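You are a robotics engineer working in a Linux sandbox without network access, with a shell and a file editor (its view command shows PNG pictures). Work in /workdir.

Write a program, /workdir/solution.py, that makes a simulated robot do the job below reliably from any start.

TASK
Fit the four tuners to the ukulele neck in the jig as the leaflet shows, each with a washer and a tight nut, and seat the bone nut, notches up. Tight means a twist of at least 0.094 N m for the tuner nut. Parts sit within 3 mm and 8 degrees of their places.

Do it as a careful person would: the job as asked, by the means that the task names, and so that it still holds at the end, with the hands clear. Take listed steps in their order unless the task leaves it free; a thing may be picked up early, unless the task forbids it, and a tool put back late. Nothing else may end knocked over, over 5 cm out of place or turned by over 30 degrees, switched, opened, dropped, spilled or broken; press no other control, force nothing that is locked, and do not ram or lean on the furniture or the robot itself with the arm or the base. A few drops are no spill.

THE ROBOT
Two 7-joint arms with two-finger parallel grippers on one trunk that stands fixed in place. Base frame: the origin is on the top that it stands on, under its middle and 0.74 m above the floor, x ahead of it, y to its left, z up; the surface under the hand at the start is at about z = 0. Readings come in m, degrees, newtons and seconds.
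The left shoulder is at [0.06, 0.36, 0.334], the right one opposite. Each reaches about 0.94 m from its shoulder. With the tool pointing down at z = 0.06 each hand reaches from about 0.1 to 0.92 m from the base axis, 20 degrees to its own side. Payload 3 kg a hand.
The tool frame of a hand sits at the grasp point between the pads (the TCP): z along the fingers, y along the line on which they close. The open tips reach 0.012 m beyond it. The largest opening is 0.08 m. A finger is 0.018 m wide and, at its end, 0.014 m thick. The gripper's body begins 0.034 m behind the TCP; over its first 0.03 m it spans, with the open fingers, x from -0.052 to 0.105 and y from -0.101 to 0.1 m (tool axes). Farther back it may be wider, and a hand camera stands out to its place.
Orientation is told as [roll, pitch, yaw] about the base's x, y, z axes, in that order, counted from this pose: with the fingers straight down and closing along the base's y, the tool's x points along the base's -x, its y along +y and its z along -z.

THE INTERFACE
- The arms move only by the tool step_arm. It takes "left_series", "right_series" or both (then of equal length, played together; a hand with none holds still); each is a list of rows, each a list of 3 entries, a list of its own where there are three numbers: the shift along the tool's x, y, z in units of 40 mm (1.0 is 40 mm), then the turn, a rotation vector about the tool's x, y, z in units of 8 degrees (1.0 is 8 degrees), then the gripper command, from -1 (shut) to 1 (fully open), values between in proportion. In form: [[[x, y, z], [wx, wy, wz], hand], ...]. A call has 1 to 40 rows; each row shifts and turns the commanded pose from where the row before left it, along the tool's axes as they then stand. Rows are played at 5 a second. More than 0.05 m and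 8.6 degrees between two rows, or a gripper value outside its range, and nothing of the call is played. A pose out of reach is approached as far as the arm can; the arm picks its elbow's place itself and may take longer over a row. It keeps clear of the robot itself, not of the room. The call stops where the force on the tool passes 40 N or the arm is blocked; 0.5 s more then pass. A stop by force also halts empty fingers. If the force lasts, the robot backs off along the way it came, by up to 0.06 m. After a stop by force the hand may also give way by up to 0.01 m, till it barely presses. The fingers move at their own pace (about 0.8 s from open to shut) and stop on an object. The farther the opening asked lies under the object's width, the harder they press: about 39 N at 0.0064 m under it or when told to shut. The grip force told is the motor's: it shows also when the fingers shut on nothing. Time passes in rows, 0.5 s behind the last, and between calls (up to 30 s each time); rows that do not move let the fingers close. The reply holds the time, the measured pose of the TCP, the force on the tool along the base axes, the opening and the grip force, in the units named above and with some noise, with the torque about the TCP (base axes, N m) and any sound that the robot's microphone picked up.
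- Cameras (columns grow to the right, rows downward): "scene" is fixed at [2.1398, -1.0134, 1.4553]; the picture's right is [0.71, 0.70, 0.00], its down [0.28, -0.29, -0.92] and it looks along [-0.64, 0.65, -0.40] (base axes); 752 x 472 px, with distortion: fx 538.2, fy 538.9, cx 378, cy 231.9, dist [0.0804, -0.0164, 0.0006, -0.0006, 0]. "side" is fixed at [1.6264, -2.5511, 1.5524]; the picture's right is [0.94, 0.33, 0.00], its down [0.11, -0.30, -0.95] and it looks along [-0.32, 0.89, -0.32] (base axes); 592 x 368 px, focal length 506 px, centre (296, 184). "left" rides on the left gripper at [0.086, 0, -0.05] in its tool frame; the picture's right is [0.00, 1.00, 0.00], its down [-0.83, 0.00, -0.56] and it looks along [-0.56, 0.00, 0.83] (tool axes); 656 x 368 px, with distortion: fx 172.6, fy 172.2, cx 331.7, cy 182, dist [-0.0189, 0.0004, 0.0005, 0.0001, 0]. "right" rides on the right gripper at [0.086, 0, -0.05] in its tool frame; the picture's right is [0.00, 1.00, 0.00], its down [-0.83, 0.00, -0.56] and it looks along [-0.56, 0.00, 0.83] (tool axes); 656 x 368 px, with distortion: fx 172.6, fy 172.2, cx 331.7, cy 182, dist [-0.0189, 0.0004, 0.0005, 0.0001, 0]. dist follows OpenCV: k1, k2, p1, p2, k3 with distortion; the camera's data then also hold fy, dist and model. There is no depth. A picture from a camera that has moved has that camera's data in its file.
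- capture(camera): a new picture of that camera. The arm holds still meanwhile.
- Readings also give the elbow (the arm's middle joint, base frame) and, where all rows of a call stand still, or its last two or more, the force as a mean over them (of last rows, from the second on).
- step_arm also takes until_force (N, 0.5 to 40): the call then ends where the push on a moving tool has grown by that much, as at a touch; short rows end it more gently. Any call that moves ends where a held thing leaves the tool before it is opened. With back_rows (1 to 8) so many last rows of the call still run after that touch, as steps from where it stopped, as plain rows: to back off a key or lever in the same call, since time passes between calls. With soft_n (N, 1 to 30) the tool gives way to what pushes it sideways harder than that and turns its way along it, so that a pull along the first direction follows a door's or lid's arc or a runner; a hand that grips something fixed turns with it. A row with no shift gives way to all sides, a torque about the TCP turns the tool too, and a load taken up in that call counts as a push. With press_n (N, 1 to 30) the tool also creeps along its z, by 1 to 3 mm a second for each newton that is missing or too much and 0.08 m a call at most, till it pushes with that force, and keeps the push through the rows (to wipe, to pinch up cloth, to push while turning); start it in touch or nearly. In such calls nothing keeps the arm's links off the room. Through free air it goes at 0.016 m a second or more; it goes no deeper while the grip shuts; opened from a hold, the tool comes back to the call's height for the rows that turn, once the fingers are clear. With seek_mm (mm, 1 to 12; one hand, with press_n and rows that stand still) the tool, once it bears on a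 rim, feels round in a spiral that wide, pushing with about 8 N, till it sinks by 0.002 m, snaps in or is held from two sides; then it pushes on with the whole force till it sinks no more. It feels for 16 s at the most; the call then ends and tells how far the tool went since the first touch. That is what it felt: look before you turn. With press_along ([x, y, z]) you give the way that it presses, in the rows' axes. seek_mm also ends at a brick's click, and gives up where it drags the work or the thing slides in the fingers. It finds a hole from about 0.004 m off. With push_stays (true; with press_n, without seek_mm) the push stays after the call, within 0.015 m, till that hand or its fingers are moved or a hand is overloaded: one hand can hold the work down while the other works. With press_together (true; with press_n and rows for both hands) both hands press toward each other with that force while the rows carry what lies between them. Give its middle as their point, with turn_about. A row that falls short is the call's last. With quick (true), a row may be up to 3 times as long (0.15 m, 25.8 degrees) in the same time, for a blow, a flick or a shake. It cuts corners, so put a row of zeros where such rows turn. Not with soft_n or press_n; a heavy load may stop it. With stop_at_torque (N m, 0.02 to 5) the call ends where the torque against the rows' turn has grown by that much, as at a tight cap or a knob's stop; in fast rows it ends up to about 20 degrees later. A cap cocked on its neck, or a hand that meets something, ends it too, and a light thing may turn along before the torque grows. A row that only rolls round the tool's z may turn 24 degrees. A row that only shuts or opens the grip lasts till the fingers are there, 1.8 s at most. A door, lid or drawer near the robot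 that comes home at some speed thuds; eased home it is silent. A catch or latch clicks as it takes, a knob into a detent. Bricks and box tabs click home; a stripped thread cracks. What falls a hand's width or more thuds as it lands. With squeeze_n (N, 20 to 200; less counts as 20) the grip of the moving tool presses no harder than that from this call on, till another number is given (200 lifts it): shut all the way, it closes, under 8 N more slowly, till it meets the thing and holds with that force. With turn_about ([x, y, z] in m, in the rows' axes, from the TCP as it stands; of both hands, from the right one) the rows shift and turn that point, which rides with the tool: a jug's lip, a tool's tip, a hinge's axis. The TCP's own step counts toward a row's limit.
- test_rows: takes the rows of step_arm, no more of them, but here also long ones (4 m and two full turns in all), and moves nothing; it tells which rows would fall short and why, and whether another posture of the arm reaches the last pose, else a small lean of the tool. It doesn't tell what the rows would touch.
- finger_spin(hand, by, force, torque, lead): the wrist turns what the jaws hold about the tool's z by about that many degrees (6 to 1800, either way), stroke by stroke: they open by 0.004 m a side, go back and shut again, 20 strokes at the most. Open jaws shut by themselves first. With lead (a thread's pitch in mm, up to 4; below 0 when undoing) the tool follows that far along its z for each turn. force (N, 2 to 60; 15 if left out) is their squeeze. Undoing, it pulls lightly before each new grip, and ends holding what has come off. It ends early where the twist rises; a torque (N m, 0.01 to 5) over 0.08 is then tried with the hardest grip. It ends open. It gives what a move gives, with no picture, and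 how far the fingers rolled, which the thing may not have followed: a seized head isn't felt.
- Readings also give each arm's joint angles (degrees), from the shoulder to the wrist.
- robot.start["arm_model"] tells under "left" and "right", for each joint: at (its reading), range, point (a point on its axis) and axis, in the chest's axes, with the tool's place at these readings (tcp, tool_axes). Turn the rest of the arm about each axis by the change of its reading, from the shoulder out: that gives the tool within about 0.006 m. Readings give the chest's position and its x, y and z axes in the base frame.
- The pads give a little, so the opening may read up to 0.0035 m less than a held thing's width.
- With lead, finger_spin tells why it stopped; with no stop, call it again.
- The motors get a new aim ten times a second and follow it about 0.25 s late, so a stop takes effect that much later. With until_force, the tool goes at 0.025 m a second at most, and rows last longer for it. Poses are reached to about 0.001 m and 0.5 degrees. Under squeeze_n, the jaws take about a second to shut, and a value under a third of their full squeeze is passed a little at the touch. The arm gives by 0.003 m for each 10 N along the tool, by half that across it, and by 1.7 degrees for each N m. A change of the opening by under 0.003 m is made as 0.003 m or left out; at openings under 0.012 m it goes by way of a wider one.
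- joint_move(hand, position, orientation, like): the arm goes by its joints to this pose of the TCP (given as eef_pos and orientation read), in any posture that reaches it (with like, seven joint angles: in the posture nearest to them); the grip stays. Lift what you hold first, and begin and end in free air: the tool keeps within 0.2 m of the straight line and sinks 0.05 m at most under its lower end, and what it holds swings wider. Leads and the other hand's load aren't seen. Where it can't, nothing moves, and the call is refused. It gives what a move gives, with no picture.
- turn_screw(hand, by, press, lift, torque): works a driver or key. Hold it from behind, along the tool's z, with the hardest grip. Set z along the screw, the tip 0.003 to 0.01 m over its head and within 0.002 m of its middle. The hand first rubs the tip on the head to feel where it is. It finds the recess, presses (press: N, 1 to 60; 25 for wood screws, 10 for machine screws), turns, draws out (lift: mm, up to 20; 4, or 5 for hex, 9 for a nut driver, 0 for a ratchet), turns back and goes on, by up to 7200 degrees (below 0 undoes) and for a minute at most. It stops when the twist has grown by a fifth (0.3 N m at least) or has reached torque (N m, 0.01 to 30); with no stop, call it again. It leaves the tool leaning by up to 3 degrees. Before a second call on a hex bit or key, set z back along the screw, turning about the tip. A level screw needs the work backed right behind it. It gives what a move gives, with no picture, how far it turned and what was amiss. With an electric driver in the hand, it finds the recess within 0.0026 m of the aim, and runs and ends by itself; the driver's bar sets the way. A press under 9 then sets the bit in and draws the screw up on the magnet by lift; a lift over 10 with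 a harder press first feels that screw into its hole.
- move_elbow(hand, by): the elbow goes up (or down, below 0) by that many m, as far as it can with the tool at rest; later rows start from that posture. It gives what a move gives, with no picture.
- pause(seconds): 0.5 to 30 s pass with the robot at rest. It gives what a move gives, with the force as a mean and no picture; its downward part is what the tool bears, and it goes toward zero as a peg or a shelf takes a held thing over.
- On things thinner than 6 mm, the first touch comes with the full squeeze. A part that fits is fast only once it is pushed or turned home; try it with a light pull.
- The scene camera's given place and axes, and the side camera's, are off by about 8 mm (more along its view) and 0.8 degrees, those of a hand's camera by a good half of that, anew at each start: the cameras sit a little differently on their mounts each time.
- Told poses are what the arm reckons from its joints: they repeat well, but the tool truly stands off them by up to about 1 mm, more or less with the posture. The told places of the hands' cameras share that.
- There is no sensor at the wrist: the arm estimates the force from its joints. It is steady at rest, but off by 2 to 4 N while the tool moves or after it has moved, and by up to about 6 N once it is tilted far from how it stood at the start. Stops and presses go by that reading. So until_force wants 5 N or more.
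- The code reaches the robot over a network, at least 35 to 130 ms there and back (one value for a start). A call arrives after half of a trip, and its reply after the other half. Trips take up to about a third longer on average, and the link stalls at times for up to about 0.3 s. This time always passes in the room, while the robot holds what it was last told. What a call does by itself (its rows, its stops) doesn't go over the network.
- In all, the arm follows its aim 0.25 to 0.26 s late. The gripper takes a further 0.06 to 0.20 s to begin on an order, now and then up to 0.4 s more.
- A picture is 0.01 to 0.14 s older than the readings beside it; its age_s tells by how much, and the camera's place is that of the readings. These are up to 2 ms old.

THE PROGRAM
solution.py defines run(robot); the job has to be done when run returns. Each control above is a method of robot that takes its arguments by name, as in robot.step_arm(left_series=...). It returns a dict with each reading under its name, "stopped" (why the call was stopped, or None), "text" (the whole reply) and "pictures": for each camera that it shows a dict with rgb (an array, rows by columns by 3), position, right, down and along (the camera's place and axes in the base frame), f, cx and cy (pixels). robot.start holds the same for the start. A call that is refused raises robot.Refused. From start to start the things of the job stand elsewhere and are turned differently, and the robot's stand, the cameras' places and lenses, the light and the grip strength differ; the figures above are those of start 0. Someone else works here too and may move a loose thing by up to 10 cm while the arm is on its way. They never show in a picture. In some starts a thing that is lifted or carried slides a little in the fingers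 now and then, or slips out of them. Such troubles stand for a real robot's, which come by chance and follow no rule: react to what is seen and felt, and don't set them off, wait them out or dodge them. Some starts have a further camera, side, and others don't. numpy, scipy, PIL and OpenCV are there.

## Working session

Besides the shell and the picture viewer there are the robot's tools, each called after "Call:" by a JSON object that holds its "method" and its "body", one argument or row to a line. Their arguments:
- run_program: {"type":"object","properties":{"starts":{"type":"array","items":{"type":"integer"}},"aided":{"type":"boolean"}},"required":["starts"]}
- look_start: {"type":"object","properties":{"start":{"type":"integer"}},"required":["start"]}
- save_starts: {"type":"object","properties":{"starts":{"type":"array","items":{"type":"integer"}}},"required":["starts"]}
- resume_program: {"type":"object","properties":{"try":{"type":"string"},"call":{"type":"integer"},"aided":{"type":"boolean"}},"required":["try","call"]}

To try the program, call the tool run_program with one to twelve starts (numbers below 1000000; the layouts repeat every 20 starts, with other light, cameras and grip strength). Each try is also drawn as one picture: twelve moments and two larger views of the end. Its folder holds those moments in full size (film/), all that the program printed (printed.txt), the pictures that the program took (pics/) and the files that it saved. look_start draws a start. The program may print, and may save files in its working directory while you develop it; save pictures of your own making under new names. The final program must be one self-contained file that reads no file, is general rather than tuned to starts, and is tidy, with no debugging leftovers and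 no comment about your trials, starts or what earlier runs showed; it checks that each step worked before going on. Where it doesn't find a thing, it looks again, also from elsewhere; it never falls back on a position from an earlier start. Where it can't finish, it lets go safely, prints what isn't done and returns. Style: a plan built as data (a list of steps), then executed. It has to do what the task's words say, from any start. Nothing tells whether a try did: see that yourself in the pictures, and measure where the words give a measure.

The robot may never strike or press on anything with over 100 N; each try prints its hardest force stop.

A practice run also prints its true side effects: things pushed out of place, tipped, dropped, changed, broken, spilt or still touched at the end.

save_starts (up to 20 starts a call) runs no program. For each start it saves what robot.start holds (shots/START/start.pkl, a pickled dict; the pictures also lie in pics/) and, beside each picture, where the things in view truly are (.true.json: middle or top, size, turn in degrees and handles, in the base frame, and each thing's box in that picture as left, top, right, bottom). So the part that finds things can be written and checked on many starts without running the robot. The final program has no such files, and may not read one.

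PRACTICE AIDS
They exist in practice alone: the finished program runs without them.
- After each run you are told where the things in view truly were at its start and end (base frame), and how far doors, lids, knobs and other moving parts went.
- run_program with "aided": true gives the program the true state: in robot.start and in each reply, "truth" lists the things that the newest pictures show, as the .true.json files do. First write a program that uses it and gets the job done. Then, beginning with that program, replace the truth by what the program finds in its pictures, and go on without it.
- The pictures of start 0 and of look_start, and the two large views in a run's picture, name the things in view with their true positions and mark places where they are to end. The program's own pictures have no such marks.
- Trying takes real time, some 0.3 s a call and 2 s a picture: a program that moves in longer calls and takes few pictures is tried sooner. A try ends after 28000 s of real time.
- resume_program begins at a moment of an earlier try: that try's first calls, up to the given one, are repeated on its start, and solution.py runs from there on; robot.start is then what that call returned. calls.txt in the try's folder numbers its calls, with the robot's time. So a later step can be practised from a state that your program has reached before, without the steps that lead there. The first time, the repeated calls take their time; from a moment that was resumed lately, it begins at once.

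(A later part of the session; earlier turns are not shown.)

View /workdir/v/a.png

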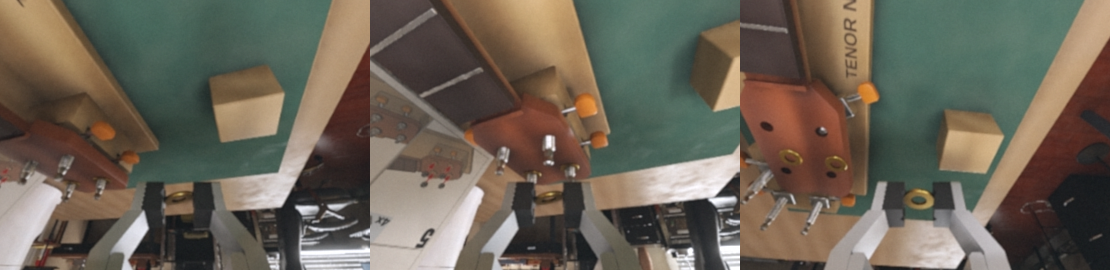

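```bash
cd /workdir; ls; wc -l src/*; ls tries 2>/dev/null | tail -20
```

```text
backup
build.sh
data
dev
dev.sh
pics
runs
shots
solution.py
src
start0
v
  125 src/10_geometry.py
  248 src/20_shapes.py
  260 src/30_vision.py
  273 src/40_find.py
  132 src/50_arm.py
  120 src/60_bench.py
  298 src/70_stock.py
  338 src/80_handling.py
  237 src/90_job.py
 2031 total
```

```bash
cd /workdir; cat src/10_* src/20_* src/50_*
```

```text
"""Fit four tuners, washers, nuts and the bone nut to a ukulele neck in its jig.

Lengths are millimetres, angles are degrees and poses are 4x4 matrices in the base
frame. Parts are found by fitting their edges to pictures of the hand cameras.
"""
import itertools
from dataclasses import dataclass
from functools import cached_property, lru_cache

import cv2
import numpy as np
from scipy.spatial.transform import Rotation


class Trouble(Exception):
    """A step did not work."""


class Astray(Trouble):
    """The jig or the neck is not where it was believed to be."""


# ---------------------------------------------------------------- geometry

X, Y, Z = np.eye(3)
FINGERS_DOWN = np.diag([-1.0, 1.0, -1.0, 1.0])


def shift(x=0.0, y=0.0, z=0.0):
    pose = np.eye(4)
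    pose[:3, 3] = x, y, z
    return pose


def turn(axis, degrees=1.0):
    """Rotation by the vector axis * degrees."""
    pose = np.eye(4)
    pose[:3, :3] = cv2.Rodrigues(np.radians(np.asarray(axis, float) * degrees))[0]
    return pose


def turn_vector(pose):
    return Rotation.from_matrix(pose[:3, :3]).as_rotvec(degrees=True)


def inverse(pose):
    return np.linalg.inv(pose)


def apply(pose, points):
    return np.asarray(points, float) @ pose[:3, :3].T + pose[:3, 3]


def about(point, motion):
    """The motion, carried out about a point instead of the origin."""
    return shift(*point) @ motion @ shift(*-np.asarray(point, float))


def blend(start, end, share):
    pose = start @ turn(turn_vector(inverse(start) @ end), share)
    pose[:3, 3] = start[:3, 3] + share * (end[:3, 3] - start[:3, 3])
    return pose


def gap(first, second):
    """Distance and angle between two poses."""
    between = inverse(first) @ second
    return np.linalg.norm(between[:3, 3]), np.linalg.norm(turn_vector(between))


def unit(vectors):
    vectors = np.asarray(vectors, float)
    return vectors / (np.linalg.norm(vectors, axis=-1, keepdims=True) + 1e-12)


def onto(first, second):
    """The least turn that takes one unit vector to another."""
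    axis = np.cross(first, second)
    return turn(unit(axis), np.degrees(np.arctan2(np.linalg.norm(axis), first @ second)))


def wrap(degrees):
    return (degrees + 180) % 360 - 180


def bearing(vector):
    return np.degrees(np.arctan2(vector[1], vector[0]))


def level(degrees):
    """The horizontal unit vector with this bearing."""
    return turn(Z, degrees)[:3, 0]


def tilt(pose):
    """Angle between the pose's z and the vertical."""
    return np.degrees(np.arccos(np.clip(pose[2, 2], -1, 1)))


def tool_down(point, yaw):
    """Tool pose with the fingers straight down; the camera trails behind the yaw."""
    return shift(*point) @ turn(Z, yaw) @ FINGERS_DOWN


def tool_yaw(pose):
    return bearing(pose[:3, 1]) - 90


def raised(pose, height):
    return shift(0, 0, height) @ pose


def levelled(pose):
    """The pose, set upright on the bench."""
    return shift(*pose[:2, 3]) @ turn(Z, bearing(pose[:3, 0]))


def between(poses, stride, swing):
    """Poses along the straight lines from the first pose through the others."""
    for start, end in zip(poses, poses[1:]):
        distance, angle = gap(start, end)
        count = int(max(1, np.ceil(distance / stride), np.ceil(angle / swing)))
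        yield from (blend(start, end, (i + 1) / count) for i in range(count))


# ---------------------------------------------------------------- shapes

class Solid:
    """A convex body between two outlines with equally many corners."""

    def __init__(self, bottom, top, smooth=False, rims=(1.0, 1.0), sides=1.0):
        bottom, top = np.asarray(bottom, float), np.asarray(top, float)
        count = len(bottom)
        self.corners = np.vstack([bottom, top])
        walls = np.cross(np.roll(bottom, -1, 0) - bottom, top - bottom)
        caps = [np.cross(rim[1] - rim[0], rim[2] - rim[1]) for rim in (bottom, top)]
        normals = unit(np.vstack([walls, caps]))
        anchors = np.vstack([bottom, bottom[:1], top[:1]])
        outward = np.sign(((anchors - self.corners.mean(0)) * normals).sum(1))
        self.normals = normals * outward[:, None]
        self.offsets = (anchors * self.normals).sum(1)
        self.edges = []  # start, end, the two faces' normals, outline only, weight
        for i in range(count):
            wall, before = self.normals[i], self.normals[i - 1]
            self.edges.append((bottom[i], top[i], wall, before, smooth, sides))
            for rim, cap, weight in zip((bottom, top), self.normals[count:], rims):
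                self.edges.append((rim[i], rim[(i + 1) % count], wall, cap, False, weight))


def ring(radius, z, count=20, x=0.0, y=0.0):
    angles = np.arange(count) * 2 * np.pi / count
    return np.c_[x + radius * np.cos(angles), y + radius * np.sin(angles), np.full(count, z)]


def outline(corners, z):
    return np.c_[corners, np.full(len(corners), z)]


def rectangle(xs, ys):
    return [(xs[0], ys[0]), (xs[1], ys[0]), (xs[1], ys[1]), (xs[0], ys[1])]


def mirrored(half):
    """A closed outline from its half at positive x."""
    return list(half) + [(-x, y) for x, y in half[::-1] if x]


def prism(corners, zs, **options):
    return Solid(outline(corners, zs[0]), outline(corners, zs[1]), **options)


def box(xs, ys, zs, **options):
    return prism(rectangle(xs, ys), zs, **options)


def cone(radii, zs, frame=np.eye(4), **options):
    ends = [apply(frame, ring(radius, z)) for radius, z in zip(radii, zs)]
    return Solid(*ends, smooth=True, **options)


def marks(points, facing=Z, closed=True, weight=1.0):
    """Edges drawn on a face."""
    points = np.asarray(points, float)
    pairs = zip(points, np.roll(points, -1, 0)) if closed else zip(points, points[1:])
    return [(start, end, facing, facing, False, weight) for start, end in pairs]


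class Shape:
    """Solids and marks, sampled along their edges."""

    def __init__(self, solids, drawn=(), spacing=1.5):
        self.solids = solids
        self.corners = np.vstack([solid.corners for solid in solids])
        self.centre = (self.corners.min(0) + self.corners.max(0)) / 2
        self.half = self.corners.max(0) - self.centre
        self.normals = np.vstack([solid.normals for solid in solids])
        self.offsets = np.concatenate([solid.offsets for solid in solids])
        self.first_face = np.cumsum([0] + [len(solid.offsets) for solid in solids[:-1]])
        samples = []
        for start, end, *rest in [edge for solid in solids for edge in solid.edges] + list(drawn):
            count = max(1, round(np.linalg.norm(end - start) / spacing))
            samples += [(start + (end - start) * (i + 0.5) / count, unit(end - start), *rest)
                        for i in range(count)]
        columns = [np.array(column) for column in zip(*samples)]
        self.skeleton = np.vstack([columns[0], self.corners])
        (self.points, self.tangents, self.face_a, self.face_b, self.outline_only,
         self.weights) = (column[columns[-1] > 0] for column in columns)

    def distance(self, points):
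        """Distance of points from the body, below zero inside it."""
        heights = points @ self.normals.T - self.offsets
        return np.maximum.reduceat(heights, self.first_face, axis=1).min(1)

    def hides(self, points, eye, margin):
        """Whether the body, grown by a margin, stands between the eye and each point."""
        heights = points @ self.normals.T - self.offsets - margin
        rates = (eye - points) @ self.normals.T
        crossing = -heights / np.where(np.abs(rates) < 1e-9, 1e-9, rates)
        enter = np.maximum.reduceat(np.where(rates < 0, crossing, 0), self.first_face, axis=1)
        leave = np.minimum.reduceat(np.where(rates < 0, 1, crossing), self.first_face, axis=1)
        return (np.maximum(enter, 0) < np.minimum(leave, 1)).any(1)

    def in_sight(self, eye):
        """Which edge samples show from an eye in the shape's frame."""
        sight = eye - self.points
        front_a, front_b = (sight * self.face_a).sum(1) > 0, (sight * self.face_b).sum(1) > 0
        seen = np.flatnonzero(np.where(self.outline_only, front_a ^ front_b, front_a | front_b))
        return seen[~self.hides(self.points[seen], eye, -0.4)]


class Thing:
    """A shape at the pose where it is believed to be."""

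    def __init__(self, shape, pose, kind=None, score=0.0):
        self.shape, self.kind = shape, kind
        self.score = score  # how well it matched the pictures
        self.seat = None  # its pose in the jig's frame, once it is fitted
        self.snags = 0  # how often handling it has failed
        self.put(pose)

    def put(self, pose):
        corners = apply(pose, self.shape.corners)
        self.pose, self.low, self.high = pose, corners.min(0), corners.max(0)

    @property
    def centre(self):
        return apply(self.pose, self.shape.centre)

    def clearance(self, other, enough=12.0):
        """The gap to another thing, below zero where they overlap."""
        least = max((self.low - other.high).max(), (other.low - self.high).max())
        if least > enough:
            return least
        least, between_them = enough, inverse(other.pose) @ self.pose
        for body, points in ((other.shape, apply(between_them, self.shape.skeleton)),
                             (self.shape, apply(inverse(between_them), other.shape.skeleton))):
            near = (np.abs(points - body.centre) < body.half + enough).all(1)
            if near.any():
                least = min(least, body.distance(points[near]).min())
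        return least


# ---------------------------------------------------------------- the parts
# The jig's frame lies on the bench under its middle, with the neck's head towards -y.
# The neck's frame is the jig's when it is seated; the others' z is up when they are fitted.

MAT_TOP, PLATE_TOP, BLOCK_TOP, POCKET_FLOOR = 10.0, 22.0, 56.0, 48.0
HEAD_BOTTOM, HEAD_TOP, SLOT_FLOOR, FRETBOARD_TOP = 60.0, 72.0, 73.0, 79.0
POSTS = [(19.0, -173.0), (19.0, -127.0), (-19.0, -173.0), (-19.0, -127.0)]
PEGS = [(0.0, 258.0), (0.0, 304.0), (-46.0, 258.0), (-46.0, 304.0)]
PEG_SHOULDER, REST_TOP = 18.0, 48.0
REST_MIDDLE = (165.0, -150.0, REST_TOP)
SLOT_Y = -88.0
NECK_AXIS = np.array([0.0, 0.0, 70.0])
BUSH_TOP, POST_TOP = 32.0, 43.0
WASHER_HEIGHT, NUT_HEIGHT, BONE_HEIGHT = 1.6, 6.5, 10.0
FINGERTIP = 12.4
UNSEEN = dict(rims=(0, 0), sides=0)  # for solids whose edges are not looked for


def tuner_shape(side, spacing=1.5):
    """A tuner with its shaft along x, offset to the left (side 1) or right (side -1)."""
    knob = [(23, -6.5), (25, -9), (33, -9), (36.6, -5.5), (36.6, 5.5), (33, 9), (25, 9), (23, 6.5)]
    return Shape([
        box((-9.6, 9.6), (-9.6, 9.6), (0, 11.3), rims=(0.4, 1), sides=0.5),
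        cone((3.85, 3.85), (11.3, BUSH_TOP), rims=(0, 0)),
        cone((3, 2.2), (BUSH_TOP, 37.3), rims=(0, 0)),
        cone((2.2, 3), (37.3, 42.2), rims=(0, 1)),
        cone((2.1, 2.1), (9.6, 23), shift(0, 5 * side, 6) @ turn(Y, 90), rims=(0, 0)),
        prism(np.add(knob, (0, 5 * side)), (3.2, 8.8), smooth=True)], spacing=spacing)


def jig_shape():
    drawn = []
    for x, y in POSTS:
        out = np.sign(x)
        rim = [(15.5, 1.5), (10.3, 1.5), (10.3, -10.3), (-10.3, -10.3), (-10.3, 10.3), (10.3, 10.3)]
        drawn += marks([(x + out * u, y + v, BLOCK_TOP) for u, v in rim], closed=False, weight=2)
    solids = [box((-60, 60), (-210, 210), (MAT_TOP, PLATE_TOP), rims=(0, 0.2), sides=0),
              box((-34.5, 34.5), (-198, -102), (PLATE_TOP, BLOCK_TOP), rims=(0, 0.7), sides=0)]
    solids += [box(xs, (144, 184), (PLATE_TOP, 32), rims=(0, 0), sides=0)
               for xs in ((27, 37), (-37, -27))]
    return Shape(solids, drawn, spacing=2.5)


def neck_shapes():
    """The head by itself, and the whole neck."""
    def back(y, half_width):
        angles = np.linspace(0, np.pi, 7)
        return np.c_[half_width * np.cos(angles), np.full(7, y), 73 - 13.5 * np.sin(angles)]

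    half = [(22.5, -206.5), (32.8, -196), (32.8, -110), (18, -94)]
    head = prism(mirrored(half), (HEAD_BOTTOM, HEAD_TOP), rims=(0.3, 0), sides=0)
    drawn = marks(outline(half[::-1] + [(0, -201)] + [(-x, y) for x, y in half], HEAD_TOP), closed=False)
    for x, y in POSTS:
        drawn += marks(ring(4.25, HEAD_TOP, 16, x, y), weight=2) + marks(ring(4.25, HEAD_BOTTOM, 16, x, y), -Z, weight=2)
    frets = -85 + 432 * (1 - 2 ** (-np.arange(16) / 12))
    dots = [edge for fret in (5, 7, 10, 12, 15)
            for edge in marks(ring(2.6, FRETBOARD_TOP, 8, 0, frets[fret - 1:fret + 1].mean()))]
    heel = ring(1, 0, 12)[:, :2] * (24, 18) + (0, 164)
    return Shape([head], drawn, spacing=2.5), Shape([
        head, box((-18, 18), (-94, -91), (HEAD_BOTTOM, 76), rims=(0, 1), sides=0),
        prism(mirrored([(17.8, -85), (23.5, 210.5)]), (73, FRETBOARD_TOP), rims=(0.1, 0.6), sides=0),
        Solid(back(-94, 17.8), back(186, 23), smooth=True, rims=(0, 0), sides=0.3),
        prism(heel, (PLATE_TOP, 70), smooth=True, rims=(0.4, 0), sides=0.4)], drawn + dots, spacing=2.5)


def ring_part(solid, hole, height):
    return Shape([solid], marks(ring(hole, height)) + marks(ring(hole, 0), -Z), spacing=1.2)


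def bone_shape():
    notches = []
    for y in (-13.9, -13.1, -4.9, -4.1, 4.1, 4.9, 13.1, 13.9):
        notches += marks([(-2, y, BONE_HEIGHT), (2, y, BONE_HEIGHT)], closed=False, weight=0.5)
    return Shape([box((-2.5, 2.5), (-18, 18), (0, BONE_HEIGHT))], notches, spacing=1.2)


def mat_shape():
    """The mat with its pegs and the neck's rest; its frame is that of an unmoved jig."""
    solids = [box((-90, 230), (-360, 360), (0, MAT_TOP), **UNSEEN),
              box((140, 190), (-175, -125), (MAT_TOP, REST_TOP), rims=(0, 0.3), sides=0)]
    solids += [prism(ring(5.5, 0, 8, x, y)[:, :2], (MAT_TOP, PEG_SHOULDER), **UNSEEN) for x, y in PEGS]
    return Shape(solids, marks(outline(rectangle((-87, 227), (-357, 357)), MAT_TOP)), spacing=5)


@lru_cache
def finger_shape(opening):
    """The fingers at this opening, in the tool's frame."""
    solids = []
    for side in (-1, 1):
        def section(inner, outer, half, z):
            return outline(rectangle((-half, half), side * (opening / 2 + np.array([inner, outer]))), z)
        solids += [Solid(section(0, 14, 9, FINGERTIP), section(0, 14, 9, -6)),
                   Solid(section(7, 15, 10, -6), section(11, 26, 12, -21)),
                   Solid(section(11, 26, 12, -21), section(11, 26, 12, -36))]
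    return Shape(solids, spacing=3)


HAND = Shape([box((-34, 34), (-104, 104), (-125, -32)), box((-55, 109), (-22, 22), (-100, -39)),
              prism(ring(60, 0, 8)[:, :2], (-290, -125))], spacing=6)
FOREARM = Shape([prism(ring(80, 0, 8)[:, :2], (-60, 250))], spacing=15)
LEAFLET = Shape([Solid(outline(rectangle((-92.5, 92.5), (-210, 210)), 0),
                       outline(rectangle((-3, 3), (-210, 210)), 265))], spacing=8)
MAT = mat_shape()
TUNERS = {side: tuner_shape(side) for side in (1, -1)}
JIG = jig_shape()
HEAD, NECK = neck_shapes()
WASHER = ring_part(cone((8.5, 8.5), (0, WASHER_HEIGHT), rims=(0.3, 1), sides=0), 4.15, WASHER_HEIGHT)
NUT = ring_part(Solid(ring(7.6, 0, 6), ring(7.6, NUT_HEIGHT, 6), sides=0.4), 3.9, NUT_HEIGHT)
BONE = bone_shape()


# ---------------------------------------------------------------- an arm

class Arm:
    """One arm, its gripper and its camera."""

    def __init__(self, robot, name):
        self.robot, self.name = robot, name
        self.side = 1 if name == "left" else -1
        self.shoulder = np.add(robot.start["arm_model"][name]["point"][0], robot.start["chest position"]) * 1000
        self.load, self.hold, self.held_width = None, np.eye(4), 0.0  # what it carries, and how
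        self.read(robot.start)
        self.easy_joints = self.joints
        self.aim, self.aim_doubt, self.asked_opening = self.pose, 0.3, self.opening
        picture = robot.start["pictures"][name]
        camera = shift(*np.array(picture["position"]) * 1000)
        axes = np.stack([picture["right"], picture["down"], picture["along"]], 1)
        camera[:3, :3] = Rotation.from_matrix(axes).as_matrix()
        self.mount = self.told_mount = inverse(self.pose) @ camera

    def read(self, reply):
        self.reply = reply
        self.pose = shift(*np.array(reply[self.name + "_eef_pos"]) * 1000)
        angles = reply[self.name + "_orientation"]
        self.pose[:3, :3] = Rotation.from_euler("xyz", angles, degrees=True).as_matrix()
        self.pose = self.pose @ FINGERS_DOWN
        self.opening, self.joints = reply[self.name + "_width"] * 1000, list(reply[self.name + "_joint angles"])
        if self.load:
            self.load.put(self.pose @ self.hold)

    @property
    def flipped(self):
        """Whether the wrist has turned over, which cuts the arm's reach."""
        return abs(self.joints[4]) > 100

    def holds(self, width):
        return width - 3.5 < self.opening < width + 2.5

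    def row(self, motion=np.eye(4)):
        return [(motion[:3, 3] / 40).tolist(), (turn_vector(motion) / 8).tolist(),
                float(np.clip(self.asked_opening / 40 - 1, -1, 1))]

    def rows_through(self, poses, stride, swing):
        way = [self.aim, *between([self.aim, *poses], stride, swing)]
        return [self.row(inverse(start) @ end) for start, end in zip(way, way[1:])]

    def play(self, rows, **options):
        """Play rows; tells whether all of them were played."""
        for first in range(0, len(rows), 40):
            self.read(self.robot.step_arm(**{self.name + "_series": rows[first:first + 40]}, **options))
            if self.reply["stopped"] or any("out of reach" in key for key in self.reply):
                return False
        return True

    def move(self, *poses, stride=35.0, swing=8.0, **options):
        """Go through the poses in straight lines; tells whether nothing stopped the move."""
        whole = self.play(self.rows_through(poses, stride, swing) + [self.row()] * 2, **options)
        self.aim_doubt += 0.03 + (gap(self.aim, poses[-1])[0] / 250) ** 2
        self.aim = poses[-1]
        distance, angle = gap(self.aim, self.pose)
        if not whole or distance > 1.5 + 4 * ("until_force" in options):
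            self.forget_aim()
        elif distance < 1.5:  # readings scatter about the commanded pose, so they are averaged
            share = self.aim_doubt / (self.aim_doubt + 1)
            self.aim, self.aim_doubt = blend(self.aim, self.pose, share), share
        return whole and distance < 12 and angle < 4

    def feel(self, pose, stride, force):
        """Move towards a pose till something is in the way; a touch counts when it is felt twice."""
        for _ in range(4):
            before = self.pose
            if self.move(pose, stride=stride, until_force=force) or gap(before, self.pose)[0] < 1.2:
                return

    def forget_aim(self):
        self.aim, self.aim_doubt = self.pose, 1.0

    def can_follow(self, poses):
        rows = self.rows_through(poses, 400, 45)[:40]
        return not any("fall short" in key for key in self.robot.test_rows(**{self.name + "_series": rows}))

    def grip(self, opening, squeeze=200):
        self.asked_opening = opening
        self.play([self.row()], squeeze_n=squeeze)

    def centre_jaws(self, pose):
        """Nudge the jaws till their middle is that of a tool pose."""
        for _ in range(3):
            miss = (inverse(self.pose) @ pose)[1, 3]
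            if abs(miss) > 0.25:
                self.move(self.aim @ shift(0, 0.8 * miss, 0))

    def look(self):
        return View(self.robot.capture(camera=self.name)["pictures"][self.name], self)

    def viewpoint(self, eye, yaw, pitch=0.0):
        """The tool pose that has the camera at the eye; pitch turns its view downward."""
        return shift(*eye) @ turn(Z, yaw) @ turn(Y, pitch) @ FINGERS_DOWN @ shift(*-self.mount[:3, 3])

    def wrist(self, pose):
        """Where the forearm ends at a tool pose, and the angle of the last joint there."""
        inward = apply(inverse(pose), self.shoulder + 100 * Z) * (1, 1, 0)
        return apply(pose, 88 * unit(inward) - 207 * Z), wrap(self.side * bearing(inward) + 45) - 45

    def reaches(self, pose, spare=10.0, nearest=195.0):
        """Whether the elbow and the last joint, with degrees to spare, allow a tool pose."""
        wrist, roll = self.wrist(pose)
        return nearest < np.linalg.norm(wrist - self.shoulder) < 690 and abs(roll + 45) < 164 - spare

    def strain(self, pose):
        """A cost that grows towards the ends of the ranges of the elbow and the last joint."""
        wrist, roll = self.wrist(pose)
        return 20 * ((roll + 45) / 164) ** 4 + 2 * max(0, 220 - np.linalg.norm(wrist - self.shoulder))

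    def forearm(self, pose):
        """The forearm at a tool pose, with the elbow up."""
        wrist = self.wrist(pose)[0]
        span = np.linalg.norm(self.shoulder - wrist)
        rise = np.arccos(np.clip((span ** 2 + 393 ** 2 - 327 ** 2) / (2 * span * 393), -1, 1))
        slope = np.degrees(np.arcsin((self.shoulder - wrist)[2] / span) + rise)
        return Thing(FOREARM, shift(*wrist) @ turn(Z, bearing(self.shoulder - wrist)) @ turn(Y, 90 - slope))

    def sweep(self, start, end):
        """Poses from start to end that turn the hand the way that the last joint allows."""
        about_this = (self.side * (self.wrist(end)[1] - self.wrist(start)[1])
                      + wrap(bearing(end[:3, 3] - self.shoulder) - bearing(start[:3, 3] - self.shoulder)))
        whole = about_this + wrap(tool_yaw(end) - tool_yaw(start) - about_this)
        unturned = about(end[:3, 3], turn(Z, -whole)) @ end
        count = int(max(1, np.ceil(abs(whole) / 24)))
        way = [blend(start, unturned, (i + 1) / count) for i in range(count)]
        return [about(pose[:3, 3], turn(Z, whole * (i + 1) / count)) @ pose for i, pose in enumerate(way)]
```

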